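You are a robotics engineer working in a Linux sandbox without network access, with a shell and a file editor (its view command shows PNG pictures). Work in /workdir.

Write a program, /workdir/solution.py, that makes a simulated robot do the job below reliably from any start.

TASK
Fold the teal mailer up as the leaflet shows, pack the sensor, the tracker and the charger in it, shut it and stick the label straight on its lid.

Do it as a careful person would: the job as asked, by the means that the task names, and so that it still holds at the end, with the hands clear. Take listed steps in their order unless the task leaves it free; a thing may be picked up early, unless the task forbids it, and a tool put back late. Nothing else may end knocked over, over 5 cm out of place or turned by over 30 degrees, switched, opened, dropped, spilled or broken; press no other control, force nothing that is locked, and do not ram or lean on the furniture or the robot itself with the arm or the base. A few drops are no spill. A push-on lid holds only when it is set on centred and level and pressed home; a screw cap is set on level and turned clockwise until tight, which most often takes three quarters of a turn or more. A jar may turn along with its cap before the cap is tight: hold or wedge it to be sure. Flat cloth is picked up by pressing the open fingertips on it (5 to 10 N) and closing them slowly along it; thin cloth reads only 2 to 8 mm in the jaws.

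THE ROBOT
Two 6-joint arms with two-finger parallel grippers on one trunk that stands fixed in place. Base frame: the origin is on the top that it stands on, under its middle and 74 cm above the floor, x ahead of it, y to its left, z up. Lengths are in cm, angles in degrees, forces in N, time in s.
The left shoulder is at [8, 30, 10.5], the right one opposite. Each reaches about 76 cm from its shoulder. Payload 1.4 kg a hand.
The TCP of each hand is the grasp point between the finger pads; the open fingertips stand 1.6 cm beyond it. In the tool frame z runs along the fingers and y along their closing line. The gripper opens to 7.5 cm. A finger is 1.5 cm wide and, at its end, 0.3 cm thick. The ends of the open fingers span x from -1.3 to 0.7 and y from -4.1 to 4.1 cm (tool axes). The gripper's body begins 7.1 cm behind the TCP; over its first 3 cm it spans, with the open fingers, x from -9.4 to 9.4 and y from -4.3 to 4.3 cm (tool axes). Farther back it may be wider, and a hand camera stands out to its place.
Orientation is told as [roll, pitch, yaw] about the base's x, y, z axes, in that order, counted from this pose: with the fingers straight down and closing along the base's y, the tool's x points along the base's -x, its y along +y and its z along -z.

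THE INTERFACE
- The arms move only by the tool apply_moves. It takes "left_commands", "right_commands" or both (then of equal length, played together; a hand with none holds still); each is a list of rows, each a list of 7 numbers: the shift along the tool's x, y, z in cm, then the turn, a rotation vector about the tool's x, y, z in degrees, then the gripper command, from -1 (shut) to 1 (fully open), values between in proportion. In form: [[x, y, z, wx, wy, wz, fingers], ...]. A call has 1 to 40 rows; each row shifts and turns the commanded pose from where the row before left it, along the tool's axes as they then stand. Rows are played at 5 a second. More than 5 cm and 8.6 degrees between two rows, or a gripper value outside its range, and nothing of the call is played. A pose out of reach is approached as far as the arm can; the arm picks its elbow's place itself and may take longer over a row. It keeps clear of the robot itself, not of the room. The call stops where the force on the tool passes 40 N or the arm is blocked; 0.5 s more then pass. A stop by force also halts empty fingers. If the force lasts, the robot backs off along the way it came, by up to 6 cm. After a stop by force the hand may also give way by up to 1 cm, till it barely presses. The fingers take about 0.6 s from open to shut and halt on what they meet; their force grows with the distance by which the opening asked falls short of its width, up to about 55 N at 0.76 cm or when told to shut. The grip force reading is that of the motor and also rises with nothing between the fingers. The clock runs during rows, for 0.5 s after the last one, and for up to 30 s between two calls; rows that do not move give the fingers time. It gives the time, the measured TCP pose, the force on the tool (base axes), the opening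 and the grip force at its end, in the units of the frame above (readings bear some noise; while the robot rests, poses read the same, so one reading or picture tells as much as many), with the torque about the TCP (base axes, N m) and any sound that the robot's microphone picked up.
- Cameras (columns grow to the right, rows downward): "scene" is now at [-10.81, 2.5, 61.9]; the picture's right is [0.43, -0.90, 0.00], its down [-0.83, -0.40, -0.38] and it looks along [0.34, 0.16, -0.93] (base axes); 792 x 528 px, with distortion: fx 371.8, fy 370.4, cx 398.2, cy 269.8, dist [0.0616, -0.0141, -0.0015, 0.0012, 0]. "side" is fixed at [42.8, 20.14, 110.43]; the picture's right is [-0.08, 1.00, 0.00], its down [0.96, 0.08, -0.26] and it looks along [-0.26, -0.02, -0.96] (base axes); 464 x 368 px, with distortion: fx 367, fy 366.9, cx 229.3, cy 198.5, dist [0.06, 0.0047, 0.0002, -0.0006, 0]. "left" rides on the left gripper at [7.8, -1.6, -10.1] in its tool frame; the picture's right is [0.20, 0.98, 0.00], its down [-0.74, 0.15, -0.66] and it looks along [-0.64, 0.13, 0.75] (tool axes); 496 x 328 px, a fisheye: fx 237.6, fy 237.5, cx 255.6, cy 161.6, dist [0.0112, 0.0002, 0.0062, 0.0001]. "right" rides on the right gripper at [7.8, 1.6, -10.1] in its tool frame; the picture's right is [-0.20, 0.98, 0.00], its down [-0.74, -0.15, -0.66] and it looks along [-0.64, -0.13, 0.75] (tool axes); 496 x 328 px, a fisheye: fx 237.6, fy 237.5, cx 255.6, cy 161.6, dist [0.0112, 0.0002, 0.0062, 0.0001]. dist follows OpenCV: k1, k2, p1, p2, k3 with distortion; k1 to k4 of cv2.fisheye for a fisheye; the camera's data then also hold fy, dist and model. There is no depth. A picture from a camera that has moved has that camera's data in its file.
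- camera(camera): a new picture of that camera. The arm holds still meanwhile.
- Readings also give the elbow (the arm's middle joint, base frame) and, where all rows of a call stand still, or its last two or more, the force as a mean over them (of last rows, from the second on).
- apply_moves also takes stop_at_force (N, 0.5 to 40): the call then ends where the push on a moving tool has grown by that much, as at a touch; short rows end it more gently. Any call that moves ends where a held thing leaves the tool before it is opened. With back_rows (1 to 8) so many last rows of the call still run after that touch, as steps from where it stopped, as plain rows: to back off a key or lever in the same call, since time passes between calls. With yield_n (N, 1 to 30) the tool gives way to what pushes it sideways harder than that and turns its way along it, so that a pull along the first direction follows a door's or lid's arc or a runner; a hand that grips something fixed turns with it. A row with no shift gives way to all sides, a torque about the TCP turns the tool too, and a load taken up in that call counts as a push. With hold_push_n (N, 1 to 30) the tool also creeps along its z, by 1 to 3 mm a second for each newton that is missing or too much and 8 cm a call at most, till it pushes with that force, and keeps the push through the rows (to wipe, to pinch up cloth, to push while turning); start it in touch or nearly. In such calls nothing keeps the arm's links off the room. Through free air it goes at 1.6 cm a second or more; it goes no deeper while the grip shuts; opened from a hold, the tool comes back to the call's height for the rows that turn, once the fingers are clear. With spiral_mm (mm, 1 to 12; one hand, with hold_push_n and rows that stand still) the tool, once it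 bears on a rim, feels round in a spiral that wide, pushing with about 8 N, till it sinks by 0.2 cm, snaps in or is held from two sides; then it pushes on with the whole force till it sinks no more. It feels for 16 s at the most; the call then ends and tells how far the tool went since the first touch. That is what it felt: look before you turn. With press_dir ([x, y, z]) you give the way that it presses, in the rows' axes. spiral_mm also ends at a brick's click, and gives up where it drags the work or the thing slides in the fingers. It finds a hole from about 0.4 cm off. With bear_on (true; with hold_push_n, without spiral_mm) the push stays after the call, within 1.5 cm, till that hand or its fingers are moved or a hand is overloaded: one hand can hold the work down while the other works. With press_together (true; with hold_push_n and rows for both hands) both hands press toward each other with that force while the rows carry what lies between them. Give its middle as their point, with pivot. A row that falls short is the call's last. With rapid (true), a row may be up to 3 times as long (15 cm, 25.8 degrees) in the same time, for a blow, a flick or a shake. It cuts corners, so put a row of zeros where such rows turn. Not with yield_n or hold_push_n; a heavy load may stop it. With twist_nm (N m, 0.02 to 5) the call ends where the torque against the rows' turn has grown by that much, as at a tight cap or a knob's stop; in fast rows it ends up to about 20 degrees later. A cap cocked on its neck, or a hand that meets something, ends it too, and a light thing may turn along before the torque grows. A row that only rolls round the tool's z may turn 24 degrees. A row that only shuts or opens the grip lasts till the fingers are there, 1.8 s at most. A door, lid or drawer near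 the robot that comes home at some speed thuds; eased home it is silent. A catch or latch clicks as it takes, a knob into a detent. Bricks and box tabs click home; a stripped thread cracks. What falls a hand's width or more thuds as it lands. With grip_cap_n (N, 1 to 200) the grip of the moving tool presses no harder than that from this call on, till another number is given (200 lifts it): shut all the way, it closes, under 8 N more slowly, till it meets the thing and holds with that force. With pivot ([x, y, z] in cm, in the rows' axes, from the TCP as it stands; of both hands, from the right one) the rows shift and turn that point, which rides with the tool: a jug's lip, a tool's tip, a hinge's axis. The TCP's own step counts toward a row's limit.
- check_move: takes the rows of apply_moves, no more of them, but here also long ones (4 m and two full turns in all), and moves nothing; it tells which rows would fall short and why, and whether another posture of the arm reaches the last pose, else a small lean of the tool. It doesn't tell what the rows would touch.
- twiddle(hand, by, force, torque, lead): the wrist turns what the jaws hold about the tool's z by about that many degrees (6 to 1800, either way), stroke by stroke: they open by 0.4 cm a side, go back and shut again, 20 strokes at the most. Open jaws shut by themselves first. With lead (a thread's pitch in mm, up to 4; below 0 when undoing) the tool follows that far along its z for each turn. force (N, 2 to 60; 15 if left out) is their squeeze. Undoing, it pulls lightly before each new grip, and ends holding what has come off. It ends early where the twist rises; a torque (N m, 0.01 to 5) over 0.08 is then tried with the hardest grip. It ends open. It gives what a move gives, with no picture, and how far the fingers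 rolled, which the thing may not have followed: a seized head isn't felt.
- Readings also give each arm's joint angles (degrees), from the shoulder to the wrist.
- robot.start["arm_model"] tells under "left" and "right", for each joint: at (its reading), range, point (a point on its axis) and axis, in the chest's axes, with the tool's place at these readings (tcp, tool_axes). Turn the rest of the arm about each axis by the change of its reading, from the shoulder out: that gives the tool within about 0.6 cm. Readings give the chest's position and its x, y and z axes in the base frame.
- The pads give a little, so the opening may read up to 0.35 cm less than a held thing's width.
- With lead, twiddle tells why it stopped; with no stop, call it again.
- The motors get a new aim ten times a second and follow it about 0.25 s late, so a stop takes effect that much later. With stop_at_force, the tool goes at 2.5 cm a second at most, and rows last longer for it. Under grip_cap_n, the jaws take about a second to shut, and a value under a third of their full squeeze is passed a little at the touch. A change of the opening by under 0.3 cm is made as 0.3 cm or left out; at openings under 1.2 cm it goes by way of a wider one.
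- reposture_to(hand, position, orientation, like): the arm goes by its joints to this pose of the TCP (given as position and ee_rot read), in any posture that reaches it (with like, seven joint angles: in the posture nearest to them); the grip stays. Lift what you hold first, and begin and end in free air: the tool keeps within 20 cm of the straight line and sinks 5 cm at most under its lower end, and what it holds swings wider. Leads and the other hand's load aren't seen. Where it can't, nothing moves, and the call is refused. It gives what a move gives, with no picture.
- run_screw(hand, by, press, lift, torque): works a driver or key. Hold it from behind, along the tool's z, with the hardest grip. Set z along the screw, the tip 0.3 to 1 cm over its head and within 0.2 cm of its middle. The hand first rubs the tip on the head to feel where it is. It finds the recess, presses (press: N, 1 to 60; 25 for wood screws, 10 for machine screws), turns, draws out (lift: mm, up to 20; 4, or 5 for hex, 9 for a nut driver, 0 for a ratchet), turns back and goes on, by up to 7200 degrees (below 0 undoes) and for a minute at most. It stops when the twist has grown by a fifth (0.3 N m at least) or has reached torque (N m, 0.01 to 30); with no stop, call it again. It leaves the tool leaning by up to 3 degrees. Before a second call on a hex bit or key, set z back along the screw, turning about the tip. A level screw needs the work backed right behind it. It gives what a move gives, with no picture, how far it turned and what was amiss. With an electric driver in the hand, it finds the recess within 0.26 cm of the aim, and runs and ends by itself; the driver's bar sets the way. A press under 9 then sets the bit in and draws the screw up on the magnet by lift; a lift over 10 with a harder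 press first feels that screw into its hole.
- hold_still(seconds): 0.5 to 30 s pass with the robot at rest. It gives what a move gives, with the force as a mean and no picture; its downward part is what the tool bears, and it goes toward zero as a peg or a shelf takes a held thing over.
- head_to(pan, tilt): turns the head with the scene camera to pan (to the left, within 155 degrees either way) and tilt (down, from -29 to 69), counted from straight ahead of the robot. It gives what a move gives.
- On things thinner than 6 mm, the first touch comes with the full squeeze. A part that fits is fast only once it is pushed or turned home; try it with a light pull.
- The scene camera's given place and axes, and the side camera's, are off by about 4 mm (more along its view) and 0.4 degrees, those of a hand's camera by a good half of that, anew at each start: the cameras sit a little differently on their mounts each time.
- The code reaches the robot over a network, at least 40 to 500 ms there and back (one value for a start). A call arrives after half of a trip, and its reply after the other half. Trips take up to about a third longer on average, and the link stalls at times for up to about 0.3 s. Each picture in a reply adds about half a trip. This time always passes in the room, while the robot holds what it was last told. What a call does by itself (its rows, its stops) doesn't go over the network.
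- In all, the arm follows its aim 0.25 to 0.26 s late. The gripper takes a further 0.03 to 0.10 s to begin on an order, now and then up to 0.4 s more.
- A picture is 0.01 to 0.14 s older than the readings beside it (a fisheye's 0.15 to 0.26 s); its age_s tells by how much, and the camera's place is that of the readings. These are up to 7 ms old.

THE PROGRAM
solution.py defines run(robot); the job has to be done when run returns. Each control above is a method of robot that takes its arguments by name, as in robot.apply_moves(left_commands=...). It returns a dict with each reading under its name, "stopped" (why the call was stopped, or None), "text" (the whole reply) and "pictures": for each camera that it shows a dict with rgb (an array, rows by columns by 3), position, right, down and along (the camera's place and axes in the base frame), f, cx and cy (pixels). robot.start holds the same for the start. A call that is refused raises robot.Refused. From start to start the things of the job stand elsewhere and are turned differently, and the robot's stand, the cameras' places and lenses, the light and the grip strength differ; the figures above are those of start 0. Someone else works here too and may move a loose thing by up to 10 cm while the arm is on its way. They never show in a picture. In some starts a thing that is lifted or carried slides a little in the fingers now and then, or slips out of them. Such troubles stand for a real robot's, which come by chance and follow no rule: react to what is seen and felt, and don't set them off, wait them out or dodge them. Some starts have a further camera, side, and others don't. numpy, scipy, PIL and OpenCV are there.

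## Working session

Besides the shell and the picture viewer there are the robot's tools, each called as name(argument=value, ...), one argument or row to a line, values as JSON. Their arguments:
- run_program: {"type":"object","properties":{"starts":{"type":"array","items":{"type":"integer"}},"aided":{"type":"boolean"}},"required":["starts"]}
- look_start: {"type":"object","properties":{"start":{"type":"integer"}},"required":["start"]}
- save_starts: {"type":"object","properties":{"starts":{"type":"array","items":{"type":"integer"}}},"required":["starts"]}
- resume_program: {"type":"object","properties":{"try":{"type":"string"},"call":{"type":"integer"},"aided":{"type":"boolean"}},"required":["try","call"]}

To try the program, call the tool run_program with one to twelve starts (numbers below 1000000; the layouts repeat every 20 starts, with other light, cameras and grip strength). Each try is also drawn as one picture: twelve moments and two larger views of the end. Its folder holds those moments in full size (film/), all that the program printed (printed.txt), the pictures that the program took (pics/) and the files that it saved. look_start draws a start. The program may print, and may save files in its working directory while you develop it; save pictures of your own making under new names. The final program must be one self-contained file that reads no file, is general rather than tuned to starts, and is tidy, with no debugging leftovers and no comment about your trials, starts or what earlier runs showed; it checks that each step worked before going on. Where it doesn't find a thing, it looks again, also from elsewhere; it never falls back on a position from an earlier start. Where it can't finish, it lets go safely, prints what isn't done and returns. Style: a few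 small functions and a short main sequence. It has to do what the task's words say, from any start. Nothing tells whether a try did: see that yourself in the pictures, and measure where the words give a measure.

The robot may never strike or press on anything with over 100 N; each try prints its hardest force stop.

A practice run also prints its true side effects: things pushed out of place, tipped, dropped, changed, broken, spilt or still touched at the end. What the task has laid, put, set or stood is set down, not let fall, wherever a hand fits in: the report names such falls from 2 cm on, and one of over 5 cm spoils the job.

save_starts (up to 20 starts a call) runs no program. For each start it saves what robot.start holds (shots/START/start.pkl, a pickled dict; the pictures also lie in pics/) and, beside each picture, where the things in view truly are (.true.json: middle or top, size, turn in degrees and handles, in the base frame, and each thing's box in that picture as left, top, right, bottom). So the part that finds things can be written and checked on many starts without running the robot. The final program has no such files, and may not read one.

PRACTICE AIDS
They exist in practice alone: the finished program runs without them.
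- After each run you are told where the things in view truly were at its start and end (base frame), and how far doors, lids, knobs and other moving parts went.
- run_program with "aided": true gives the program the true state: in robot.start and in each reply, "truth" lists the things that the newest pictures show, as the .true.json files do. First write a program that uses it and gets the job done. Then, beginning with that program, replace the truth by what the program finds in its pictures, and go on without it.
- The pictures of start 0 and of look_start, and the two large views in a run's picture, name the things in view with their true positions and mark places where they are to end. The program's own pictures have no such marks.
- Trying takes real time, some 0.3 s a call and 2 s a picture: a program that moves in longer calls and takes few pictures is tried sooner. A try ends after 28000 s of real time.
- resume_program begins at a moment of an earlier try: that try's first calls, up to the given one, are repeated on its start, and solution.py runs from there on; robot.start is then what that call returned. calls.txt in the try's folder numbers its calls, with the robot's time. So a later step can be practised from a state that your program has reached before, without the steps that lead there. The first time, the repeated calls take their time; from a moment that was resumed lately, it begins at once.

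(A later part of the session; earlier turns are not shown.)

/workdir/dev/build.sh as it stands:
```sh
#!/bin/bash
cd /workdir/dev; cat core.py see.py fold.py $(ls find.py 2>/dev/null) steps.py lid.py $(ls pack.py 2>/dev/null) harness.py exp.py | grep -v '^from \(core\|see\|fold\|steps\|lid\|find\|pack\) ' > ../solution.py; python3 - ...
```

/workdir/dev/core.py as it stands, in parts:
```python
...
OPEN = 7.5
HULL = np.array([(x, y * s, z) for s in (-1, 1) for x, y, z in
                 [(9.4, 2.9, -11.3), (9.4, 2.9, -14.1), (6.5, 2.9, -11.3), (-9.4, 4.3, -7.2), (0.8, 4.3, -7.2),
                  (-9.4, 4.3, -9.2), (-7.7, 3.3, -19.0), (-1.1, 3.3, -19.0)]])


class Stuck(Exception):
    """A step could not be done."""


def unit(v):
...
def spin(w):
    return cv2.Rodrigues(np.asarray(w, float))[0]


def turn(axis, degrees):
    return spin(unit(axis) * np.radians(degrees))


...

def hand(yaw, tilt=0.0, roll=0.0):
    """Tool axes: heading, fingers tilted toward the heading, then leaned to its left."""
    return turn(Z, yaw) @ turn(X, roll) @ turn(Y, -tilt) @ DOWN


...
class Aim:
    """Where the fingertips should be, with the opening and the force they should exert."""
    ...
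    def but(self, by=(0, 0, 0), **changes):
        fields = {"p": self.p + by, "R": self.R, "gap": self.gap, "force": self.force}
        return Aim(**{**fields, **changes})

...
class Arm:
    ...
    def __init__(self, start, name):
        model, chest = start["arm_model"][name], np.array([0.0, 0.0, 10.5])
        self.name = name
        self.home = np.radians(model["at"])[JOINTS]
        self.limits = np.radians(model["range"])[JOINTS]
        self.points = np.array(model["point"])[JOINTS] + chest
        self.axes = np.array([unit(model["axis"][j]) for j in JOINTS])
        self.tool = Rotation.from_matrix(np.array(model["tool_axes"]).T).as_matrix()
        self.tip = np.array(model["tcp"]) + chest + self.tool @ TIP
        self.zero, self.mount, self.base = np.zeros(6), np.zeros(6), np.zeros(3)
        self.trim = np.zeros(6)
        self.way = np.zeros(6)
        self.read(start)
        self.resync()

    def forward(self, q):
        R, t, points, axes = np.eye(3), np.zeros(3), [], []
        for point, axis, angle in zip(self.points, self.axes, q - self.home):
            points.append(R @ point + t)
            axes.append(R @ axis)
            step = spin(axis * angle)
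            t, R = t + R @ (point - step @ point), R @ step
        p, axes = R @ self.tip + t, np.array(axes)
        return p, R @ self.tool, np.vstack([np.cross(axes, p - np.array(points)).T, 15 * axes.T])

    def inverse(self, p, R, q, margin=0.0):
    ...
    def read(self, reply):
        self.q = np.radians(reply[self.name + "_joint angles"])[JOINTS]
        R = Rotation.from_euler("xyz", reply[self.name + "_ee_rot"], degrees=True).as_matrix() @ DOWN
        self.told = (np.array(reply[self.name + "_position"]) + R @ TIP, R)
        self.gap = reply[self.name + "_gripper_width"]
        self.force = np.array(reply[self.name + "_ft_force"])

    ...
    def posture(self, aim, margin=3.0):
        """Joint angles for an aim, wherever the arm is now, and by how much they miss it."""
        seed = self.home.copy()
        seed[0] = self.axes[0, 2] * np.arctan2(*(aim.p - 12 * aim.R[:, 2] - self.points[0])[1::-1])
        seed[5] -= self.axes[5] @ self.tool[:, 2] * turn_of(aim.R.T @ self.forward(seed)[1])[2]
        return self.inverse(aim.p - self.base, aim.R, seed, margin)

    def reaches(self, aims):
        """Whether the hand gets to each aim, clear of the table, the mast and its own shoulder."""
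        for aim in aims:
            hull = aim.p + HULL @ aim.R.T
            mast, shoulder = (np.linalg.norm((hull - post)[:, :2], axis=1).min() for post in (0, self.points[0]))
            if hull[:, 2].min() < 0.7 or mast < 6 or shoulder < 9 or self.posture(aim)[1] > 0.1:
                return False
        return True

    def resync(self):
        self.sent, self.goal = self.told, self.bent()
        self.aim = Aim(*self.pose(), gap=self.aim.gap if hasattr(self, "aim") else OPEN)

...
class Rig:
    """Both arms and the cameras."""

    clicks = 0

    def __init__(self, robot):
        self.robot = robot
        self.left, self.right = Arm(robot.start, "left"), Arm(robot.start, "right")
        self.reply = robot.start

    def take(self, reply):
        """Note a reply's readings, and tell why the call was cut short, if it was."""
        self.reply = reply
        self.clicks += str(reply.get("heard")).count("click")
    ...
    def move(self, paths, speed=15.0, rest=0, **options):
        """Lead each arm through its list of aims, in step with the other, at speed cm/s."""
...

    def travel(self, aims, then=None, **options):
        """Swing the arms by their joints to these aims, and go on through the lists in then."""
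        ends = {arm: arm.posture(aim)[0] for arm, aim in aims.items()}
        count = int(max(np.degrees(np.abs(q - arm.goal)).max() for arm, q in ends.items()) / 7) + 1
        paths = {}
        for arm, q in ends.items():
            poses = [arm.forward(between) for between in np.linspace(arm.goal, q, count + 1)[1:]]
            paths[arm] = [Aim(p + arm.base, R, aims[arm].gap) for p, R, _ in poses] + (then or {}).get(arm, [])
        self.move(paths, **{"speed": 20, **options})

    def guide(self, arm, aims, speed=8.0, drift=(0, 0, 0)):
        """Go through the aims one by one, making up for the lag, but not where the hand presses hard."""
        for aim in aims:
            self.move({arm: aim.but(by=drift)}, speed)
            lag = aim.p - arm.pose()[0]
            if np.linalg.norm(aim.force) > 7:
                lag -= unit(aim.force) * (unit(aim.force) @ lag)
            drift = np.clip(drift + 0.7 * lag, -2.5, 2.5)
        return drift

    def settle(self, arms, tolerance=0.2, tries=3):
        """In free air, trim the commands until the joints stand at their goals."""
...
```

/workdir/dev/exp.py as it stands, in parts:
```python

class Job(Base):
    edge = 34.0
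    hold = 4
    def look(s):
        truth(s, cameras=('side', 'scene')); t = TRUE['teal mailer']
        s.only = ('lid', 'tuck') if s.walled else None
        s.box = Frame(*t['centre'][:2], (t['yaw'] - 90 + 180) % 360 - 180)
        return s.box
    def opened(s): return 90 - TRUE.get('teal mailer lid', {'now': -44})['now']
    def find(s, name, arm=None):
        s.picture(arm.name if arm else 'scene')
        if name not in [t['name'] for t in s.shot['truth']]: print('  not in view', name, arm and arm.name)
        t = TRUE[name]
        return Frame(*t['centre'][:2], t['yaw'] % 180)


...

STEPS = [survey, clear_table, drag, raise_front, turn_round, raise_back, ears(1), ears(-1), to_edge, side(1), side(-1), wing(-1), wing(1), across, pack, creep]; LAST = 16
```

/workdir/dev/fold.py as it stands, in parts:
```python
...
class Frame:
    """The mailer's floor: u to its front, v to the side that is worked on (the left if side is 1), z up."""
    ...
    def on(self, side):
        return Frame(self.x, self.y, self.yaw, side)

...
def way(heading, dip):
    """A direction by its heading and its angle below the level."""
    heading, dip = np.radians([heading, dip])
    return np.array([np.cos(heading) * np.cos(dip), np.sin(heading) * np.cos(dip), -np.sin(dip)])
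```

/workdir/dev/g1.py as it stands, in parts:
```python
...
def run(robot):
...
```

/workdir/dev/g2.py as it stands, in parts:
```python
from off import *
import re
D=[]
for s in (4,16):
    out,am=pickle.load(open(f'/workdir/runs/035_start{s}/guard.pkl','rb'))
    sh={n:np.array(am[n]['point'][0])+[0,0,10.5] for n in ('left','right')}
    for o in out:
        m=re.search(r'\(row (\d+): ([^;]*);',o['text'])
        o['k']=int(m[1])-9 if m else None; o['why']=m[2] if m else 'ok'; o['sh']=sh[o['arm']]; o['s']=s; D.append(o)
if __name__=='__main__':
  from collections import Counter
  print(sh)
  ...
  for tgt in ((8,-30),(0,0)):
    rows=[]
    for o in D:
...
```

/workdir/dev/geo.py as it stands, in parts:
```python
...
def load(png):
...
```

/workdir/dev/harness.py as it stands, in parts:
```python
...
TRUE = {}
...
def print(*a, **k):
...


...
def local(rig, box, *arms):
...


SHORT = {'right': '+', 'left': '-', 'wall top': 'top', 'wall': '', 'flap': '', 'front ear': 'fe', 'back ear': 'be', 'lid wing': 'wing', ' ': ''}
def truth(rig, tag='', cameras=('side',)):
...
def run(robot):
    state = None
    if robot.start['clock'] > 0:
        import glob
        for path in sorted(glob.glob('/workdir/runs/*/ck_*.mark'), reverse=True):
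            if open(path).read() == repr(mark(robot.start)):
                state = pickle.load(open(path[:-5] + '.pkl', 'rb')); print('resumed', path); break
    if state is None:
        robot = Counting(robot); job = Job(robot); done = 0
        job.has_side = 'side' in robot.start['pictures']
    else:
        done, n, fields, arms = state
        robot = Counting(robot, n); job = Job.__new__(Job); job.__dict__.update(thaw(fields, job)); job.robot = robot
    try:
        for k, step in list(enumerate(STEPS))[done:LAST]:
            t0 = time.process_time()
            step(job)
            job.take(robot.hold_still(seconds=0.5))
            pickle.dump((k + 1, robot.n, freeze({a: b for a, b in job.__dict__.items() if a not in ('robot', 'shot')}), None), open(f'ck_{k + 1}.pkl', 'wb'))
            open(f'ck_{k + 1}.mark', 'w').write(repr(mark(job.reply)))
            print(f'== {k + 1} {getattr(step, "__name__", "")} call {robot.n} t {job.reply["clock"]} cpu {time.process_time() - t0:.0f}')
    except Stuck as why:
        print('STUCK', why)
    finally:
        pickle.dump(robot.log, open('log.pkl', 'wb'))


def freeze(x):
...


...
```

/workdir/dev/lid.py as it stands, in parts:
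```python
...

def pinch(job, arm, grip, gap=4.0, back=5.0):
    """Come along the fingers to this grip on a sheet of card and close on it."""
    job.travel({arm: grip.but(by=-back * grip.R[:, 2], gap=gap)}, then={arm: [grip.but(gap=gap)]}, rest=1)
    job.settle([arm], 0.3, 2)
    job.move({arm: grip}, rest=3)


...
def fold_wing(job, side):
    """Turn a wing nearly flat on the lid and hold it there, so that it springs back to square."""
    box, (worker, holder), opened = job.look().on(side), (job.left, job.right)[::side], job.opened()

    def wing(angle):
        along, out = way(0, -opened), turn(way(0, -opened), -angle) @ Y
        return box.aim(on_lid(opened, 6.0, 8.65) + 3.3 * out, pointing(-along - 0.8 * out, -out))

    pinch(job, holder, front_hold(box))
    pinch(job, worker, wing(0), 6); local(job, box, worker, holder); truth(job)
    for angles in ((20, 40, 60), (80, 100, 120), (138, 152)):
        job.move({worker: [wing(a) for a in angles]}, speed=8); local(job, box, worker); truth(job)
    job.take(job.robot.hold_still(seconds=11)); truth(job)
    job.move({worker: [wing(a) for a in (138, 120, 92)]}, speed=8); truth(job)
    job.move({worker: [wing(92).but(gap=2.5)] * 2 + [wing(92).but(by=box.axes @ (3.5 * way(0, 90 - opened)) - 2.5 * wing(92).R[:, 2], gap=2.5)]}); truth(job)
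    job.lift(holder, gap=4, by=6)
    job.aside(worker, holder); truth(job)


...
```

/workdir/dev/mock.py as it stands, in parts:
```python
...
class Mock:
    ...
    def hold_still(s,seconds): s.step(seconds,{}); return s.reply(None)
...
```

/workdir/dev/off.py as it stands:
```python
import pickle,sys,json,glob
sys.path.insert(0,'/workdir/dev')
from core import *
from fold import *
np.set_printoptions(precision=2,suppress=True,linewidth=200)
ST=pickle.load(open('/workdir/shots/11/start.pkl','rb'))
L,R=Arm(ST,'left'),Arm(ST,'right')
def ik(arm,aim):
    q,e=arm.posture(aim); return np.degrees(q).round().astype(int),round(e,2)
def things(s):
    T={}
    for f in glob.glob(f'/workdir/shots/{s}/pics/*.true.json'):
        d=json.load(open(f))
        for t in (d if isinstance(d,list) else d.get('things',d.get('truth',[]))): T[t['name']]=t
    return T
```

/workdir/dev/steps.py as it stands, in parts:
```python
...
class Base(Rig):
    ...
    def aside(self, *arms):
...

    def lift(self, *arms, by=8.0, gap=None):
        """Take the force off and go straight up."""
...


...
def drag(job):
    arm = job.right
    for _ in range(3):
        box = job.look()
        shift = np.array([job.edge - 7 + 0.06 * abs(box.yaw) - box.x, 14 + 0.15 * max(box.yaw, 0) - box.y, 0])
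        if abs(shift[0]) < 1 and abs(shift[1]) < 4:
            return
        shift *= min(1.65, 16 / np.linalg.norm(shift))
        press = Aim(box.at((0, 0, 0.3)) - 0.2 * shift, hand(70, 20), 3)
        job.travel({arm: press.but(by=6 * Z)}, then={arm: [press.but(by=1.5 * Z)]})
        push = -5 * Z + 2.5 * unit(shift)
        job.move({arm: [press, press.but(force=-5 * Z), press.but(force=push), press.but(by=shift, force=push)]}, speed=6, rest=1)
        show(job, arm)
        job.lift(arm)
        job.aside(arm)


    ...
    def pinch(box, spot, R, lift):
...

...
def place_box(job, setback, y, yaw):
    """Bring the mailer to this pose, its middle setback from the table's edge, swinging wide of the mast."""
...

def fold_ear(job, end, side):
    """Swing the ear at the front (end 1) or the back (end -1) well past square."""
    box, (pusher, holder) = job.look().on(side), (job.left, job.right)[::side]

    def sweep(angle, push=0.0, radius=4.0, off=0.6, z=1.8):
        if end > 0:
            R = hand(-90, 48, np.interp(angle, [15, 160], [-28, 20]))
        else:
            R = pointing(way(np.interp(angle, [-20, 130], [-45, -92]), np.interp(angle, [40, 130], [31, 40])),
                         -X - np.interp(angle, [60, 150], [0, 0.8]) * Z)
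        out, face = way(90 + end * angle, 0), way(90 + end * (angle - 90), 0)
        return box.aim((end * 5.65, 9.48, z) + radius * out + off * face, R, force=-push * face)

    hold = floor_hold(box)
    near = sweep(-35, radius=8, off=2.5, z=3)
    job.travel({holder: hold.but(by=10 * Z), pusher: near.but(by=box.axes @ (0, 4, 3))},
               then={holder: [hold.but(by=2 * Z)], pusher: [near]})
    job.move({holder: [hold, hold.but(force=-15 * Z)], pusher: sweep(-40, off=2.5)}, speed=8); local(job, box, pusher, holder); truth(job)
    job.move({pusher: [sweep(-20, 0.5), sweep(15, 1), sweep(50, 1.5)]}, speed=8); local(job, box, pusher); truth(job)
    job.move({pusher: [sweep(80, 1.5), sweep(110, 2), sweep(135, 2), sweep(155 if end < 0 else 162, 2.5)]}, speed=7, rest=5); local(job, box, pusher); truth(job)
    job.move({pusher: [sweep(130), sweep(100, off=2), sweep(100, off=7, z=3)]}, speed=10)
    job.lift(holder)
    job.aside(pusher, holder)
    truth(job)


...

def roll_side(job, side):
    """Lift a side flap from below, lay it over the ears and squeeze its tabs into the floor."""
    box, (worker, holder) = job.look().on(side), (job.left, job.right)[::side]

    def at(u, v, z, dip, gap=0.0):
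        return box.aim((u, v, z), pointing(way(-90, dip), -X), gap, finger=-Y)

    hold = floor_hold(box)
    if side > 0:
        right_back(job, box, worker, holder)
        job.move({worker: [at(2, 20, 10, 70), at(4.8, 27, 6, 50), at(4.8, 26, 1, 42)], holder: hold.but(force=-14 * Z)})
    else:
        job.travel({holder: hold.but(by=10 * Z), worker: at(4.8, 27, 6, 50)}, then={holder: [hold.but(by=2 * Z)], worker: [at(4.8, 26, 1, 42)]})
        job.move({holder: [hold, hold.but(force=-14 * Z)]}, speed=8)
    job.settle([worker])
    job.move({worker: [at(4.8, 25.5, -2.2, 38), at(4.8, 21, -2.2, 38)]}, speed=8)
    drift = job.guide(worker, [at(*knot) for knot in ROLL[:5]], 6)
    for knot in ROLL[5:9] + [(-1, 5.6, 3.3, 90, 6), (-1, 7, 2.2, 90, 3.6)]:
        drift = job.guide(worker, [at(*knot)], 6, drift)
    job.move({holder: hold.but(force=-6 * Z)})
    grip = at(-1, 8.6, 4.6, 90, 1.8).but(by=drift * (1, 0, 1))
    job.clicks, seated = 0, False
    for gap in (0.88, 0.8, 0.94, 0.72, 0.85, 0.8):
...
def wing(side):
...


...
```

```bash
cd /workdir/dev; cat > g3.py <<'E'
from g2 import *
from scipy.optimize import least_squares
print(R.points.round(1), R.tip.round(1)); print((R.points-R.tip)@R.tool)
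def joints(arm,q):
    Rr,t,pts=np.eye(3),np.zeros(3),[]
    for point,axis,angle in zip(arm.points,arm.axes,q-arm.home):
        pts.append(Rr@point+t); st=spin(axis*angle); t,Rr=t+Rr@(point-st@point),Rr@st
    return np.array(pts),Rr@arm.tip+t,Rr@arm.tool
A={'left':L,'right':R}
S=[]  # (kind, arm side, joints, p, R, other joints, p, R, group)
for o in D:
    if o['k'] is not None and o['k']<=0: continue
    arm=A[o['arm']]; n=len(o['qs']); oth=joints(L,o['other'][0]) if o['arm']=='right' else joints(R,R.home)
    k=o['k'] if o['k'] is not None else n
    grp=2 if 'other' in o['why'] else (0 if o['target'][1] else 1)
    if o['k'] is not None: S.append((1,np.sign(arm.points[0,1]),*joints(arm,(o['qs'][k]+o['qs'][k-1])/2),*oth,grp))
    for j in range(k-1,-1,-5): S.append((0,np.sign(arm.points[0,1]),*joints(arm,o['qs'][j]),*oth,grp))
kind,side,J,P,RR,J2,P2,R2,grp=[np.array(c) for c in zip(*S)]
H0=np.array([(7.8,1.6,-12.3,2.2),(3.5,0,-11.5,1.5),(-8.3,3.2,-8.2,1.3),(-8.3,-3.2,-8.2,1.3),(-.2,3.2,-8.2,1.3),(-.2,-3.2,-8.2,1.3),(-4.4,0,-10,3.6),(-4.4,0,-15,3.5),(-4.4,0,-20,3.5),(0,0,-1,1.2),(-2.5,0,-4.5,2.3)])
B0=np.array([6,30,13,4.5, 3.5, 0,0,-3,0,2.5, 3.3])
def balls(H,side,J,P,RR,rf):
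    c=np.repeat(H[None,:,:3],len(P),0); c[:,:2,1]*=-side[:,None]
    c=P[:,None]+np.einsum('nij,nkj->nki',RR,c)
    t=np.linspace(0,1,7)[None,:,None]
    return np.concatenate([c,J[:,3:4]*(1-t)+J[:,2:3]*t],1),np.r_[H[:,3],[rf]*7]
def seg(c,a,b):
    d=b-a; t=np.clip(((c-a[:,None])*d[:,None]).sum(-1)/(d*d).sum(-1)[:,None],0,1)
    return np.linalg.norm(c-a[:,None]-t[...,None]*d[:,None],axis=-1)
def clear(x):
    H=x[:H0.size].reshape(-1,4); B=x[H0.size:]; n=len(P); o=np.ones(n)
    c,r=balls(H,side,J,P,RR,B[10]); c2,r2=balls(H,-side,J2,P2,R2,B[10]); m=len(H)
    sh=(seg(c[:,:m],np.c_[B[0]*o,B[1]*side,-5*o],np.c_[B[0]*o,B[1]*side,B[2]*o])-r[:m]-B[3]).min(1)
    up=(seg(c[:,:m],J[:,1],J[:,2])-r[:m]-B[4]).min(1)
    mast=(seg(c,np.c_[B[5]*o,B[6]*o,0*o],np.c_[B[7]*o,B[8]*o,30*o])-r-B[9]).min(1)
    aa=(np.linalg.norm(c[:,:,None]-c2[:,None],axis=-1)-r[:,None]-r2).min((1,2))
    return np.c_[np.minimum(sh,up),mast,aa]
x0=np.r_[H0.ravel(),B0]
def res(x):
    C=clear(x); d=np.where(kind==1,C[np.arange(len(C)),grp],np.minimum(C.min(1),0))
    return np.r_[d,(x-x0)*.25]
f=least_squares(res,x0,loss='soft_l1',f_scale=.5,max_nfev=60)
print(f.x[:H0.size].reshape(-1,4).round(1),f.x[H0.size:].round(1))
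C=clear(f.x)
for g in range(3):
    d=C[(kind==1)&(grp==g),g]; print(g,len(d),np.percentile(d,[0,5,25,50,75,95,100]).round(1))
print(np.sort(C[kind==0].min(1))[:10])
E
time python3 g3.py
```

```text
[[  6.  -30.    6.4]
 [  8.  -30.   10.5]
 [ 19.5 -29.8  34.3]
 [ 44.7 -29.6  36.1]
 [ 48.5 -29.5  28.6]
 [ 44.5 -29.5  25.2]] [ 39.9 -29.4  10.5]
[[ 33.84   0.02   4.79]
 [ 31.92   0.07   0.66]
 [ 20.86   0.33 -23.32]
 [ -4.25   0.12 -25.62]
 [ -8.2   -0.04 -18.23]
 [ -4.25  -0.   -14.7 ]]
[[  8.2   1.7 -13.2   1.5]
 [  3.3   1.2 -11.8   1.7]
 [ -7.2   4.8  -8.7   1.9]
 [-10.1  -5.8  -9.    1.2]
 [  0.1   5.3  -7.    0.9]
 [ -0.1  -6.   -7.2   1.1]
 [ -4.2   0.2 -10.8   0.6]
 [ -3.9   0.1 -16.3   3. ]
 [ -7.    1.4 -20.4   3.7]
 [ -0.4   2.3  -0.9   1.5]
 [ -4.5  -1.3  -3.4   0.5]] [ 5.8 30.9 13.   4.1  4.9  5.  -0.9 -7.1 -0.2  1.4  2.7]
0 123 [-1.1 -0.7 -0.3  0.1  0.5  3.2 16.7]
1 94 [-1.5 -0.8 -0.2  0.1  0.5  1.5 10.7]
2 153 [-2.  -1.  -0.2  0.3  1.3  3.8  6.3]
[-1.67 -1.65 -1.57 -1.47 -1.35 -1.3  -1.22 -1.21 -1.19 -1.18]
real	1m25.049s
user	1m21.604s
sys	0m8.359s
```

```bash
cd /workdir/dev; python3 - <<'E'
s=open('g3.py').read()
s=s[:s.index("H0=np.array")]+'''
H=np.array([(8.0,1.7,-12.8,1.9),(3.4,1,-11.7,1.7),(-8.5,4.6,-8.7,1.8),(-8.5,-4.6,-8.7,1.8),(-4.3,4.6,-8.2,1.6),(-4.3,-4.6,-8.2,1.6),(0,5,-7.5,1.3),(0,-5,-7.5,1.3),(-4.3,0,-12,3),(-4.3,0,-16.3,3.1),(-6.5,0,-20.4,3.8),(0,3,-1,1.2),(0,-3,-1,1.2)])
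'''+s[s.index("def balls"):s.index("def clear")]+'''
n=len(P); o=np.ones(n); m=len(H)
c,r=balls(H,side,J,P,RR,3.0); c2,r2=balls(H,-side,J2,P2,R2,3.0)
sh=(seg(c[:,:m],np.c_[6*o,30*side,-5*o],np.c_[6*o,30*side,12*o])-r[:m]-4.3)
up=(seg(c[:,:m],J[:,1],J[:,2])-r[:m]-4.0)
mast=(seg(c,np.c_[0*o,0*o,0*o],np.c_[0*o,0*o,40*o])-r-1.8)
foot=np.linalg.norm(c-[0,0,-3],axis=-1)-r-6.5
aa=(np.linalg.norm(c[:,:,None]-c2[:,None],axis=-1)-r[:,None]-r2).min(2)
C=np.c_[np.minimum(sh.min(1),up.min(1)),np.minimum(mast.min(1),foot.min(1)),aa.min(1)]
for g in range(3):
    k=(kind==1)&(grp==g); d=C[k,g] if g==2 else C[k,:2].min(1); print(g,len(d),np.percentile(d,[0,5,25,50,75,90,95,100]).round(1))
for name,M,g in (('sh',sh,0),('up',up,0),('mast',mast,1),('foot',foot,1),('aa',aa,2)):
    k=(kind==1)&(grp==g)&(M.min(1)<=C[:,g]+1e-9)
    print(name,{int(i):np.percentile(M[k].min(1)[M[k].argmin(1)==i],[10,50,90]).round(1).tolist()+[int((M[k].argmin(1)==i).sum())] for i in np.unique(M[k].argmin(1))})
k=(kind==1)&(grp==1)&(mast.min(1)<foot.min(1)); i=mast[k].argmin(1); cc=c[k][np.arange(k.sum()),i]
o_=np.argsort(cc[:,2]); print(' '.join(f"{i[j]}:{cc[j].round().astype(int).tolist()}{mast[k][j].min():.1f}".replace(' ','') for j in o_))
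'''
open('g4.py','w').write(s)
E
python3 g4.py | tail -n +13
```

```text
0 123 [-1.3 -0.1  0.4  0.7  1.1  2.   3.3  5. ]
1 94 [-3.3 -2.2 -1.  -0.1  1.   1.8  2.4  3. ]
2 153 [-2.7 -1.7 -0.7  0.3  1.3  2.7  3.9  6.7]
sh {0: [-0.7, 0.5, 1.1, 7], 6: [-0.0, 0.3, 0.7, 3], 9: [0.3, 0.3, 0.3, 1], 10: [0.6, 0.6, 0.6, 1]}
up {0: [0.2, 0.6, 2.9, 47], 1: [0.0, 1.1, 2.1, 9], 2: [1.0, 1.5, 2.9, 4], 3: [13.4, 13.4, 13.4, 1], 4: [0.7, 0.9, 1.1, 2], 5: [0.5, 1.5, 2.7, 4], 6: [0.4, 0.8, 1.7, 15], 7: [0.5, 0.9, 1.8, 17], 8: [0.9, 0.9, 0.9, 1], 9: [0.4, 0.7, 4.1, 7], 11: [0.7, 1.1, 1.4, 2], 12: [1.0, 1.0, 1.1, 2]}
mast {0: [-1.9, -0.7, -0.0, 7], 1: [-0.1, -0.1, -0.1, 1], 2: [-2.0, -0.5, 1.2, 16], 3: [-0.3, -0.2, -0.1, 2], 4: [-0.7, 0.2, 2.0, 5], 6: [-1.8, 0.1, 1.1, 15], 7: [0.7, 0.7, 0.7, 1], 8: [-0.6, -0.6, -0.6, 1], 10: [-2.5, -1.3, 1.1, 8], 11: [-1.1, 0.7, 1.7, 12], 13: [-2.1, -2.0, -1.9, 2], 14: [-3.1, -2.3, -1.5, 2], 15: [0.3, 0.3, 0.3, 1]}
foot {11: [0.2, 1.2, 2.9, 20], 12: [0.2, 0.2, 0.2, 1]}
aa {0: [-2.0, -0.5, 3.0, 9], 1: [-1.7, 0.1, 1.2, 12], 2: [-1.1, 0.2, 1.8, 22], 3: [-0.8, -0.3, 2.4, 14], 4: [-1.3, 0.3, 1.8, 9], 5: [-1.1, -0.0, 0.1, 4], 6: [-0.0, 0.5, 2.2, 11], 7: [0.3, 0.4, 0.4, 2], 8: [-2.3, -0.5, 1.0, 10], 9: [-1.0, -0.0, 1.7, 11], 10: [-1.2, 0.7, 3.9, 45], 11: [0.8, 0.8, 0.8, 1], 15: [-1.0, -1.0, -1.0, 1], 16: [0.8, 0.8, 0.9, 2]}
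11:[2,-4,6]1.2 11:[3,-3,7]1.6 2:[6,2,7]2.6 11:[4,2,7]1.7 11:[3,2,7]0.6 11:[5,0,7]1.8 11:[4,-1,7]1.5 11:[4,1,7]0.7 2:[5,0,9]1.1 6:[4,-2,10]1.5 6:[3,-3,10]1.3 11:[3,0,10]-0.2 6:[1,-3,11]0.1 2:[4,-3,11]1.2 6:[2,-2,12]-0.1 6:[4,1,12]0.8 6:[4,0,12]0.5 6:[2,1,12]-1.0 2:[0,-3,13]-0.6 3:[2,3,13]-0.0 2:[3,-1,13]-0.4 0:[3,-1,13]-0.7 2:[4,2,13]0.4 6:[3,-3,13]0.8 11:[2,0,13]-0.9 0:[2,2,13]-0.7 6:[2,-1,13]-1.0 0:[1,-3,13]-0.1 11:[1,1,14]-1.0 2:[2,1,14]-0.9 0:[1,2,14]-1.2 11:[2,1,14]-1.4 11:[2,-1,14]-1.1 4:[4,-1,15]0.5 2:[2,-1,15]-1.8 1:[3,1,16]-0.1 6:[2,-2,16]0.2 0:[1,4,16]0.2 4:[1,-2,16]-0.7 4:[4,-5,16]3.0 2:[0,-3,16]-0.6 7:[-3,-3,16]0.7 6:[3,-1,16]0.4 4:[3,-1,17]-0.6 0:[1,-2,17]-1.7 3:[3,0,17]-0.4 4:[1,-3,18]0.2 0:[1,-1,18]-2.3 10:[3,-3,19]-1.2 2:[-2,-3,19]-0.4 6:[0,-1,19]-2.0 2:[1,-1,19]-2.6 2:[1,1,19]-2.2 6:[-1,-2,20]-0.9 2:[1,-2,20]-1.6 6:[2,0,20]-1.5 6:[-1,0,21]-2.1 10:[3,-8,22]2.8 10:[1,-4,23]-1.3 10:[3,0,23]-2.4 10:[3,2,23]-2.1 8:[3,-2,24]-0.6 2:[0,-2,25]-1.5 2:[3,-2,25]-0.4 2:[3,-2,25]-0.3 10:[5,-2,25]-0.7 10:[6,-1,26]0.4 13:[3,-1,26]-1.8 10:[2,-2,28]-2.7 15:[5,-2,30]0.3 13:[1,-3,30]-2.1 14:[3,1,33]-1.3 14:[1,-1,36]-3.3
```

```bash
cd /workdir/dev; cat > t22.py <<'E'
import pickle,glob,cv2,numpy as np,sys
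d='/workdir/runs/034_start5'
log=pickle.load(open(d+'/log.pkl','rb'))
fs=sorted(glob.glob(d+'/pics/*scene.png')); print(len(fs),[f.split('/')[-1][:3] for f in fs]); print([l[0] for l in log if l[1]=='scene'])
E
python3 t22.py; ls /workdir/runs/034_start5/pics | head -8; cat /workdir/runs/034_start5/pics/001*json | head -c 600
```

```text
38 ['000', '002', '020', '034', '052', '069', '072', '081', '088', '096', '111', '113', '121', '124', '153', '155', '163', '165', '179', '194', '196', '204', '206', '220', '235', '237', '244', '247', '298', '301', '356', '359', '361', '368', '370', '397', '399', '406']
[2, 17, 28, 42, 56, 59, 66, 72, 79, 92, 94, 101, 104, 131, 133, 140, 142, 155, 169, 171, 178, 180, 193, 207, 209, 216, 219, 267, 270, 323, 326, 328, 335, 337, 363, 365, 372]
000_left.json
000_left.png
000_right.json
000_right.png
000_scene.json
000_scene.png
000_side.json
000_side.pngcat: '/workdir/runs/034_start5/pics/001*json': No such file or directory
```

```bash
cd /workdir/dev; cat > data.py <<'E'
import pickle,glob,cv2,json,numpy as np,re
def load(d,cam='scene'):
    """(call, picture dict, truth dict, left q, right q) for each picture of a run."""
    d=glob.glob(f'/workdir/runs/{d}')[0]
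    log=[l for l in pickle.load(open(d+'/log.pkl','rb')) if l[1]==cam]
    fs=sorted(glob.glob(d+f'/pics/*_{cam}.png'),key=lambda f:int(f.split('/')[-1].split('_')[0]))[-len(log):] if log else []
    out=[]
    for f,l in zip(fs,log):
        p=json.load(open(f[:-4]+'.json')); p['rgb']=cv2.imread(f)[...,::-1].copy()
        out.append((l[0],p,{t['name']:t for t in l[2] or []},l[3],l[4]))
    return out
E
cat > t22.py <<'E'
from data import *
D={d[0]:d for d in load('034_start5')}
print({k:v for k,v in D[92][1].items() if k!='rgb'})
T=[cv2.resize(D[n][1]['rgb'][70:310,250:570],None,fx=1.4,fy=1.4,interpolation=cv2.INTER_CUBIC) for n in (92,104,131,142,209,219,270,326,337)]
cv2.imwrite('/workdir/view/a.png',np.vstack([np.hstack(T[i:i+3]) for i in (0,3,6)])[...,::-1])
E
python3 t22.py
```

```text
{'position': [-10.36, -0.01, 61.81], 'right': [-0.0008, -1.0, 0.0], 'down': [-0.932, 0.0007, -0.3624], 'along': [0.3624, -0.0003, -0.932], 'f': 332.6, 'cx': 398.2, 'cy': 269.8, 'fy': 331.3, 'dist': [0.0616, -0.0141, -0.0015, 0.0012, 0], 'model': 'radial', 'age_s': 0.094}
```

View /workdir/view/a.png

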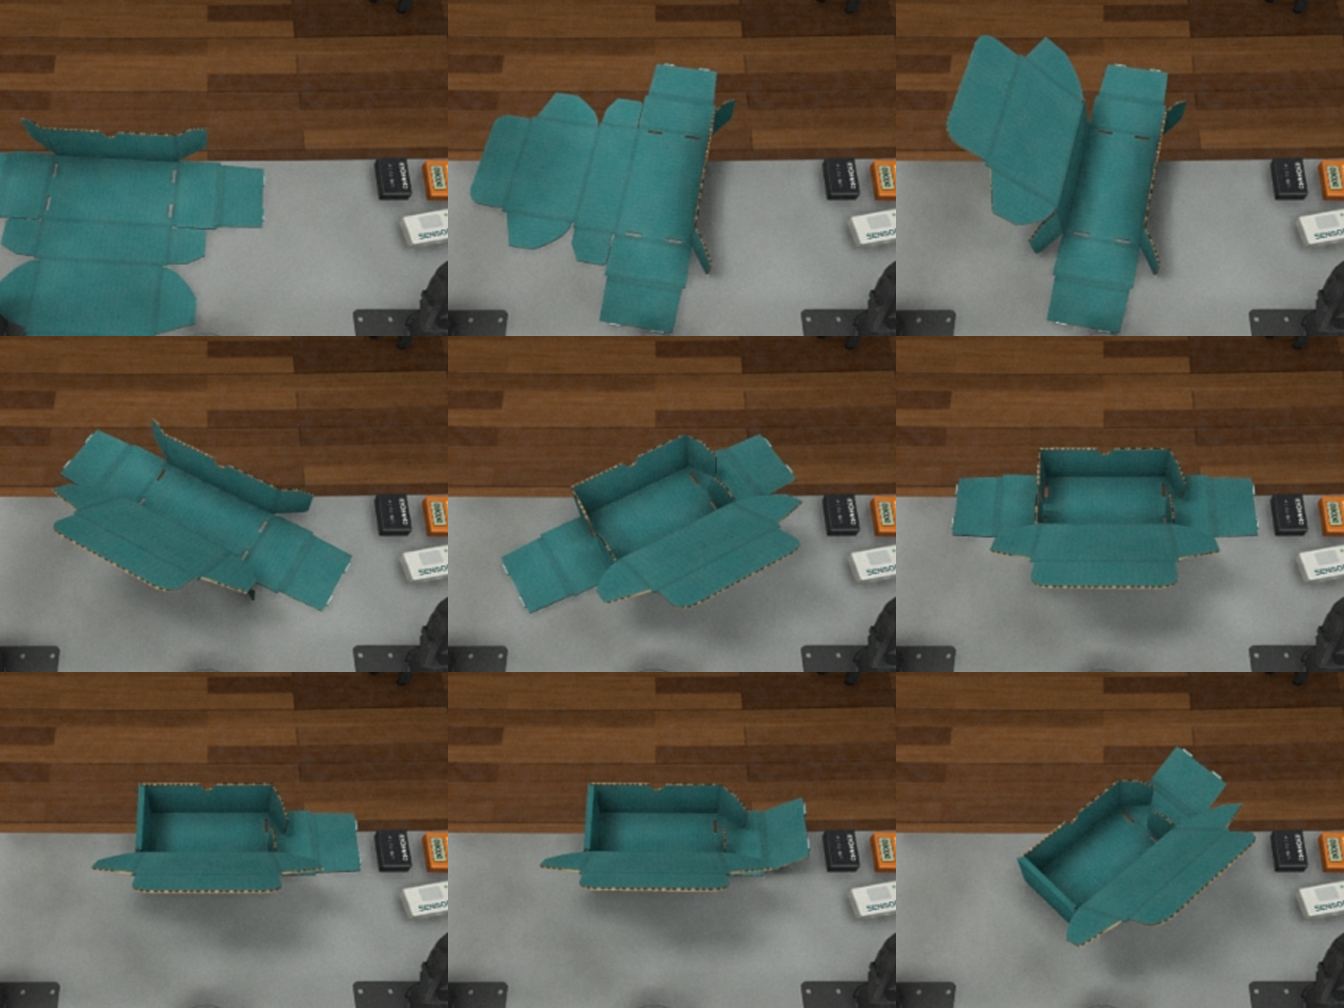

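```bash
cd /workdir/dev; python3 - <<'E'
s=open('core.py').read()
a=s.index("HULL = "); b=s.index("class Stuck")
s=s[:a]+'''HULL = np.array([(x, y * s, z) for s in (-1, 1) for x, y, z in
                 [(9.4, 2.9, -11.3), (9.4, 2.9, -14.1), (-9.4, 4.3, -7.2), (0.8, 4.3, -7.2), (-7.7, 3.3, -19.0)]])
BALLS = np.array([(8.0, 1.7, -12.8, 1.9), (3.4, 1.0, -11.7, 1.7), (-4.3, 0, -12.0, 3.0), (-4.3, 0, -16.3, 3.1),
                  (-6.5, 0, -20.4, 3.8), (0, 0, -1.0, 1.0), (-2.0, 0, -4.5, 2.3)]
                 + [(x, y, -8.2, 1.7) for x in (-8.5, -4.3, 0.0) for y in (-4.6, 4.6)])
MAST = np.array([(0, 0, 0), (-10.8, 0, 62)])


'''+s[b:]
s=s.replace('''def hand(yaw''','''def off_segment(points, a, b):
    share = np.clip((points - a) @ (b - a) / ((b - a) @ (b - a)), 0, 1)
    return np.linalg.norm(points - a - share[:, None] * (b - a), axis=1)


def hand(yaw''')
s=s.replace('''        self.name = name
''','''        self.name, self.side = name, 1 if name == "left" else -1
''')
s=s.replace('''    def forward(self, q):
        R, t, points''','''    def chain(self, q):
        R, t, points''')
s=s.replace('''        p, axes = R @ self.tip + t, np.array(axes)
        return p, R @ self.tool, np.vstack([np.cross(axes, p - np.array(points)).T, 15 * axes.T])
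''','''        return R @ self.tip + t, R @ self.tool, np.array(points), np.array(axes)

    def forward(self, q):
        p, R, points, axes = self.chain(q)
        return p, R, np.vstack([np.cross(axes, p - points).T, 15 * axes.T])

    def balls(self, q):
        """Centres and radii of balls that fill the hand."""
        p, R, _, _ = self.chain(q)
        return p + BALLS[:, :3] * (1, -self.side, 1) @ R.T, BALLS[:, 3]

    def clearance(self, q):
        """How far the hand keeps from its own arm and from the mast."""
        (centres, radii), points = self.balls(q), self.chain(q)[2]
        gaps = [off_segment(centres, points[0] - 10 * Z, points[0] + 5.5 * Z) - 5, off_segment(centres, *points[1:3]) - 4.8,
                off_segment(centres, *MAST) - 3.3, np.linalg.norm(centres + 3 * Z, axis=1) - 7.5]
        return (np.array(gaps) - radii).min()
''')
a=s.index("    def reaches("); b=s.index("    def resync")
s=s[:a]+'''    def reaches(self, aims, room=0.7):
        """Whether the hand gets to each aim, clear of the table, the mast and its own arm."""
        for aim in aims:
            q, miss = self.posture(aim)
            if miss > 0.1 or (aim.p + HULL @ aim.R.T)[:, 2].min() < 0.7 or self.clearance(q) < room:
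                return False
        return True

    def swing(self, aim, obstacles):
        """Joint angles on the way to an aim, bulging up and out as far as it takes to keep clear."""
        def room(q):
            centres, radii = self.balls(q)
            near = np.linalg.norm(centres[:, None] - obstacles, axis=2).min(1, initial=99) - radii
            return min(self.clearance(q), near.min(), (centres[:, 2] - radii).min(), 2.5)

        end = self.posture(aim)[0]
        high = self.posture(Aim((42, 30 * self.side, 26), hand(0, 35)))[0]
        t = np.linspace(0, 1, int(np.degrees(np.abs(end - self.goal).max()) / 7) + 6)[1:, None]
        straight, wanted = self.goal + t * (end - self.goal), min(room(self.goal), room(end)) - 0.2
        bulge = (high - straight) * (0, 1, 1, 1, 1, 0) * np.sin(np.pi * t) ** 0.6
        share = max(np.arange(0, 1.01, 0.125), key=lambda k: min(wanted, *map(room, straight + k * bulge)) - 0.1 * k)
        return straight + share * bulge

'''+s[b:]
a=s.index("    def travel("); b=s.index("    def guide")
s=s[:a]+'''    def travel(self, aims, then=None, **options):
        """Swing the arms by their joints to these aims, and go on through the lists in then."""
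        swings = {arm: arm.swing(aim, self.obstacles) for arm, aim in aims.items()}
        count, paths = max(map(len, swings.values())), {}
        for arm, qs in swings.items():
            poses = [arm.forward(qs[min(k, len(qs) - 1)]) for k in range(count)]
            paths[arm] = [Aim(p + arm.base, R, aims[arm].gap) for p, R, _ in poses] + (then or {}).get(arm, [])
        self.move(paths, **{"speed": 20, **options})

'''+s[b:]
s=s.replace('''    clicks = 0
''','''    clicks = 0
    obstacles = np.zeros((0, 3))
''')
open('core.py','w').write(s)

s=open('fold.py').read()
s+='''

HALF_PANELS = {
    "outer": ("floor", [(5.65, 9.82), (5.65, 16.12), (-5.65, 16.12), (-5.65, 9.82)]),
    "top": ("outer", [(5.5, 16.12), (5.35, 16.8), (-5.35, 16.8), (-5.5, 16.12)]),
    "inner": ("top", [(5.35, 16.8), (5.05, 23.0), (-5.05, 23.0), (-5.35, 16.8)]),
    "front ear": ("front", [(11.75, 9.48), (11.7, 12.2), (10.25, 14.6), (5.9, 14.6), (5.9, 9.48)]),
    "back ear": ("back", [(-5.9, 9.48), (-5.9, 14.6), (-10.25, 14.6), (-11.7, 12.2), (-11.75, 9.48)]),
    "wing": ("lid", [(-11.95, 8.65), (-12.3, 9.6), (-13, 11), (-14.6, 12.6), (-16.9, 14.1), (-20.4, 14.1), (-22.25, 8.65)])}
PANELS = {
    "floor": (None, [(5.65, 9.82), (-5.65, 9.82), (-5.65, -9.82), (5.65, -9.82)]),
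    "front": ("floor", [(5.65, -9.48), (11.93, -9.48), (11.93, -1.3), (11.0, 0), (11.93, 1.3), (11.93, 9.48), (5.65, 9.48)]),
    "back": ("floor", [(-5.65, 9.48), (-11.95, 9.48), (-11.95, -9.48), (-5.65, -9.48)]),
    "lid": ("back", [(-11.95, 8.65), (-23, 8.65), (-23, -8.65), (-11.95, -8.65)]),
    "tuck": ("lid", [(-23, 8.3), (-26.6, 8.3), (-27.6, 8), (-28.35, 7.3), (-28.65, 6.3),
                     (-28.65, -6.3), (-28.35, -7.3), (-27.6, -8), (-26.6, -8.3), (-23, -8.3)]),
    **{(name, side): ((parent, side) if parent in HALF_PANELS else parent, [(u, v * side) for u, v in outline[::side]])
       for side in (1, -1) for name, (parent, outline) in HALF_PANELS.items()}}


def panels(box, folds):
    """Corners and normal of each panel, with every crease folded up by its angle in folds."""
    placed, shapes = {None: (box.on(1).axes, box.at((0, 0, 0)))}, {}
    for name, (parent, outline) in PANELS.items():
        (R, t), corners = placed[parent], np.c_[outline, np.full(len(outline), 0.15)]
        fold = turn(corners[0] - corners[-1], folds.get(name, 0))
        R, t = placed[name] = R @ fold, t + R @ (corners[0] - fold @ corners[0])
        shapes[name] = corners @ R.T + t, R[:, 2]
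    return shapes


def rim(box, folds):
    """Points along the edges of all panels."""
    return np.vstack([np.linspace(a, b, int(np.linalg.norm(a - b) / 1.5) + 2)
                      for corners, _ in panels(box, folds).values() for a, b in zip(corners, corners[1:])])
'''
open('fold.py','w').write(s)

s=open('steps.py').read()
a=s.index("def fold_ear("); b=s.index("def roll_side")
s=s[:a]+'''def flap_hold(box):
    return box.aim((-1, -16, 0.3), hand(90, 35), 5)


def ear_grip(box, end, angle, gap=0.0, lead=0.0):
    """A pinch from above on the front (end 1) or back (end -1) ear; the hand is turned further by lead."""
    heading = 90 + end * (angle + lead)
    R = hand(heading - 180, 22) if end > 0 else hand(heading, 6)
    return box.aim((end * 5.65, 9.48, 4.2) + 3.4 * way(90 + end * angle, 0), R, gap)


def fold_ear(job, box, worker, end):
    """Turn an ear far past square and hold it there, so that it springs back to square."""
    start, lead, gap = (-25, 0, 5.5) if end > 0 else (0, 22, OPEN)
    around = ear_grip(box, end, start, gap, lead)
    job.travel({worker: around.but(by=5 * Z)}, then={worker: [around]}, rest=1)
    job.move({worker: [ear_grip(box, end, start + lead, 2.5), ear_grip(box, end, start + lead)]}, speed=5, rest=3); local(job, box, worker); truth(job)
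    job.move({worker: [ear_grip(box, end, a) for a in np.linspace(start + lead, 157, 10)]}, speed=8); local(job, box, worker); truth(job)
    job.take(job.robot.hold_still(seconds=11))
    job.move({worker: [ear_grip(box, end, a) for a in (140, 125, 110, 95)]}, speed=8, rest=1); local(job, box, worker); truth(job)
    job.lift(worker, by=5, gap=3.5); truth(job)


def ears(side):
    def step(job):
        place_box(job, 2, 0, 0)
        box, (worker, holder) = job.box.on(side), (job.left, job.right)[::side]
        hold = flap_hold(box)
        job.travel({holder: hold.but(by=6 * Z)})
        job.move({holder: [hold, hold.but(force=-14 * Z)]}, speed=8)
        fold_ear(job, box, worker, -1)
        fold_ear(job, box, worker, 1)
        job.lift(holder)
        job.aside(worker, holder)
    return step


'''+s[b:]
a=s.index("    if side > 0:\n        right_back"); b=s.index("    job.settle([worker])")
s=s[:a]+'''    job.travel({holder: hold.but(by=10 * Z), worker: at(4.8, 27, 6, 50)}, then={holder: [hold.but(by=2 * Z)], worker: [at(4.8, 26, 1, 42)]})
    job.move({holder: [hold, hold.but(force=-14 * Z)]}, speed=8)
'''+s[b:]
s=s.replace("hand(70, 20), 3)","hand(70, 45), 3)")
open('steps.py','w').write(s)

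s=open('lid.py').read()
s=s.replace('''def pinch(job, arm, grip, gap=4.0, back=5.0):
    """Come along the fingers to this grip on a sheet of card and close on it."""
    job.travel({arm: grip.but(by=-back * grip.R[:, 2], gap=gap)}''','''def pinch(job, arm, grip, gap=4.0, come=6 * Z):
    """Come in to this grip on a sheet of card and close on it."""
    job.travel({arm: grip.but(by=come, gap=gap)}''')
s=s.replace("pinch(job, worker, wing(0), 6)","pinch(job, worker, wing(0), 6, -5 * wing(0).R[:, 2])")
open('lid.py','w').write(s)

s=open('exp.py').read()
s=s.replace('''        s.box = Frame(*t['centre'][:2], (t['yaw'] - 90 + 180) % 360 - 180)
''','''        s.box = Frame(*t['centre'][:2], (t['yaw'] - 90 + 180) % 360 - 180)
        s.folds = true_folds(TRUE); s.obstacles = rim(s.box, s.folds)
''')
s=s.replace("ears(1), ears(-1), to_edge, side(1)","ears(1), ears(-1), side(1)").replace("LAST = 16","LAST = 15")
s=s.replace('''class Job(Base):''','''NAMES = {'outer': 'outer wall', 'top': 'wall top', 'inner': 'inner wall', 'wing': 'lid wing', 'front': 'front wall', 'back': 'back wall', 'tuck': 'tuck flap'}
def true_name(k): return 'teal mailer ' + (NAMES.get(k, k) if isinstance(k, str) else ('right ' if k[1] > 0 else 'left ') + NAMES.get(k[0], k[0]))
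def true_folds(T): return {k: T[true_name(k)]['now'] for k in PANELS if true_name(k) in T}


class Job(Base):''')
open('exp.py','w').write(s)
s=open('harness.py').read()
s=s.replace("job.robot = robot\n","job.robot = robot\n        job.left.side, job.right.side = 1, -1; TRUE.update(job.__dict__.pop('TRUE', {}))\n")
s=s.replace("freeze({a: b for a, b in job.__dict__.items() if a not in ('robot', 'shot')})","freeze({'TRUE': TRUE, **{a: b for a, b in job.__dict__.items() if a not in ('robot', 'shot')}})")
open('harness.py','w').write(s)
E
./build.sh; cat > t23.py <<'E'
from off import *
from steps import *
def report(arm,aims,other=None):
    q,_=arm.posture(aims[0]); out=[]; 
    for a in aims:
        q,e=arm.inverse(a.p,a.R,q,1.5); c,r=arm.balls(q)
        o=(np.linalg.norm(c[:,None]-other[0],axis=2)-r[:,None]-other[1]).min() if other else 0
        ob=(np.linalg.norm(c[[0,1,2,3,4,7,8,9,10,11,12],None]-OB,axis=2)-r[[0,1,2,3,4,7,8,9,10,11,12],None]).min()
        out.append(f"{np.degrees(q)[3:].round().astype(int).tolist()}e{e:.1f} c{arm.clearance(q):.0f} o{o:.0f} b{ob:.1f}")
    print(*out,sep=' | ')
if __name__=='__main__':
 print(panels(Frame(0,0,0),{'front':90,'back':90,'lid':90,'tuck':90,('wing',1):90,('wing',-1):90,('front ear',-1):90,('back ear',1):90,('outer',-1):90,('top',-1):90,('inner',-1):90})[('inner',-1)])
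 for x,y in ((31,0),(33,0),(32,-1.5),(32,1.5)):
  b=Frame(x,y,0); OB=rim(b,{'front':90,'back':90,'lid':-44})
  h=flap_hold(b); qh,e=R.posture(h); print(x,y,np.degrees(qh).round(),e,R.clearance(qh))
  report(L,[ear_grip(b,-1,0,lead=22).but(by=5*Z)]+[ear_grip(b,-1,0,lead=22)]+[ear_grip(b,-1,a) for a in (22,60,90,125,157)]+[ear_grip(b,-1,95).but(by=5*Z)],R.balls(qh))
  report(L,[ear_grip(b,1,-25).but(by=5*Z)]+[ear_grip(b,1,a) for a in (-25,22,60,90,125,157)]+[ear_grip(b,1,95).but(by=5*Z)],R.balls(qh))
E
python3 t23.py
```

```text
(array([[-5.35, -9.14,  6.45],
       [-5.05, -9.14,  0.25],
       [ 5.05, -9.14,  0.25],
       [ 5.35, -9.14,  6.45]]), array([ 0., -1., -0.]))
31 0 [ 16.  -1. 133.  37.  57. -70.] 0.0007891557530338434 13.34925995658778
[74, 96, 105]e0.0 c12 o16 b3.2 | [62, 96, 105]e0.0 c11 o14 b-0.8 | [62, 96, 103]e0.0 c13 o14 b0.2 | [59, 95, 66]e0.0 c16 o16 b2.0 | [57, 94, 39]e0.0 c16 o15 b0.6 | [57, 91, 10]e0.0 c12 o10 b1.1 | [57, 88, -17]e0.0 c11 o8 b2.1 | [68, 93, 35]e0.0 c15 o15 b3.9
[76, 68, -91]e0.0 c17 o19 b10.1 | [65, 68, -91]e0.0 c18 o18 b5.9 | [43, 76, -38]e0.0 c15 o17 b5.7 | [37, 92, 4]e0.0 c13 o15 b1.1 | [43, 104, 38]e0.0 c18 o15 b-0.1 | [59, 112, 78]e0.0 c19 o9 b4.3 | [76, 111, 111]e0.0 c16 o5 b4.0 | [56, 106, 44]e0.0 c18 o16 b3.3
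33 0 [ 15.   3. 129.  38.  56. -72.] 0.00022362224480035382 15.13768873026034
[74, 96, 102]e0.0 c13 o16 b3.2 | [62, 96, 102]e0.0 c13 o14 b-0.8 | [62, 96, 101]e0.0 c14 o14 b0.2 | [59, 95, 64]e0.0 c17 o16 b2.0 | [58, 94, 37]e0.0 c16 o15 b0.6 | [58, 91, 7]e0.0 c13 o10 b1.1 | [58, 88, -19]e0.0 c12 o8 b2.1 | [69, 93, 33]e0.0 c15 o15 b3.9
[79, 68, -92]e0.0 c17 o19 b10.1 | [68, 68, -92]e0.0 c18 o18 b5.9 | [44, 75, -40]e0.0 c16 o17 b5.7 | [38, 91, 2]e0.0 c14 o15 b1.1 | [43, 103, 36]e0.0 c19 o15 b-0.1 | [59, 111, 75]e0.0 c19 o9 b4.3 | [77, 111, 109]e0.0 c16 o5 b4.0 | [56, 105, 41]e0.0 c19 o16 b3.3
32 -1.5 [ 12.   1. 131.  39.  56. -75.] 0.0004380874679023141 13.666158642587042
[74, 96, 106]e0.0 c13 o16 b3.2 | [62, 96, 106]e0.0 c13 o14 b-0.8 | [62, 96, 105]e0.0 c14 o14 b0.2 | [60, 96, 67]e0.0 c17 o16 b2.0 | [58, 94, 40]e0.0 c17 o15 b0.6 | [58, 91, 10]e0.0 c13 o10 b1.1 | [58, 88, -17]e0.0 c12 o8 b2.1 | [69, 94, 36]e0.0 c15 o15 b3.9
[77, 68, -90]e0.0 c17 o19 b10.1 | [66, 68, -90]e0.0 c18 o18 b5.9 | [43, 76, -37]e0.0 c16 o17 b5.7 | [38, 92, 5]e0.0 c14 o15 b1.1 | [44, 104, 39]e0.0 c19 o15 b-0.1 | [60, 112, 78]e0.0 c19 o9 b4.3 | [78, 111, 112]e0.0 c16 o5 b4.0 | [57, 106, 44]e0.0 c20 o16 b3.3
32 1.5 [ 19.   1. 131.  35.  57. -67.] 0.0004552164829026299 14.893715466461888
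[74, 96, 100]e0.0 c12 o16 b3.2 | [62, 96, 100]e0.0 c12 o14 b-0.8 | [62, 96, 99]e0.0 c13 o14 b0.2 | [58, 95, 62]e0.0 c16 o16 b2.0 | [57, 94, 36]e0.0 c15 o15 b0.6 | [56, 91, 7]e0.0 c12 o10 b1.1 | [57, 88, -20]e0.0 c11 o8 b2.1 | [68, 93, 32]e0.0 c14 o15 b3.9
[78, 68, -94]e0.0 c17 o19 b10.1 | [67, 68, -94]e0.0 c18 o18 b5.9 | [44, 75, -42]e0.0 c16 o17 b5.7 | [37, 90, 1]e0.0 c13 o15 b1.1 | [42, 103, 35]e0.0 c17 o15 b-0.1 | [57, 111, 74]e0.0 c19 o9 b4.3 | [74, 111, 109]e0.0 c17 o5 b4.0 | [55, 105, 40]e0.0 c18 o16 b3.3
```

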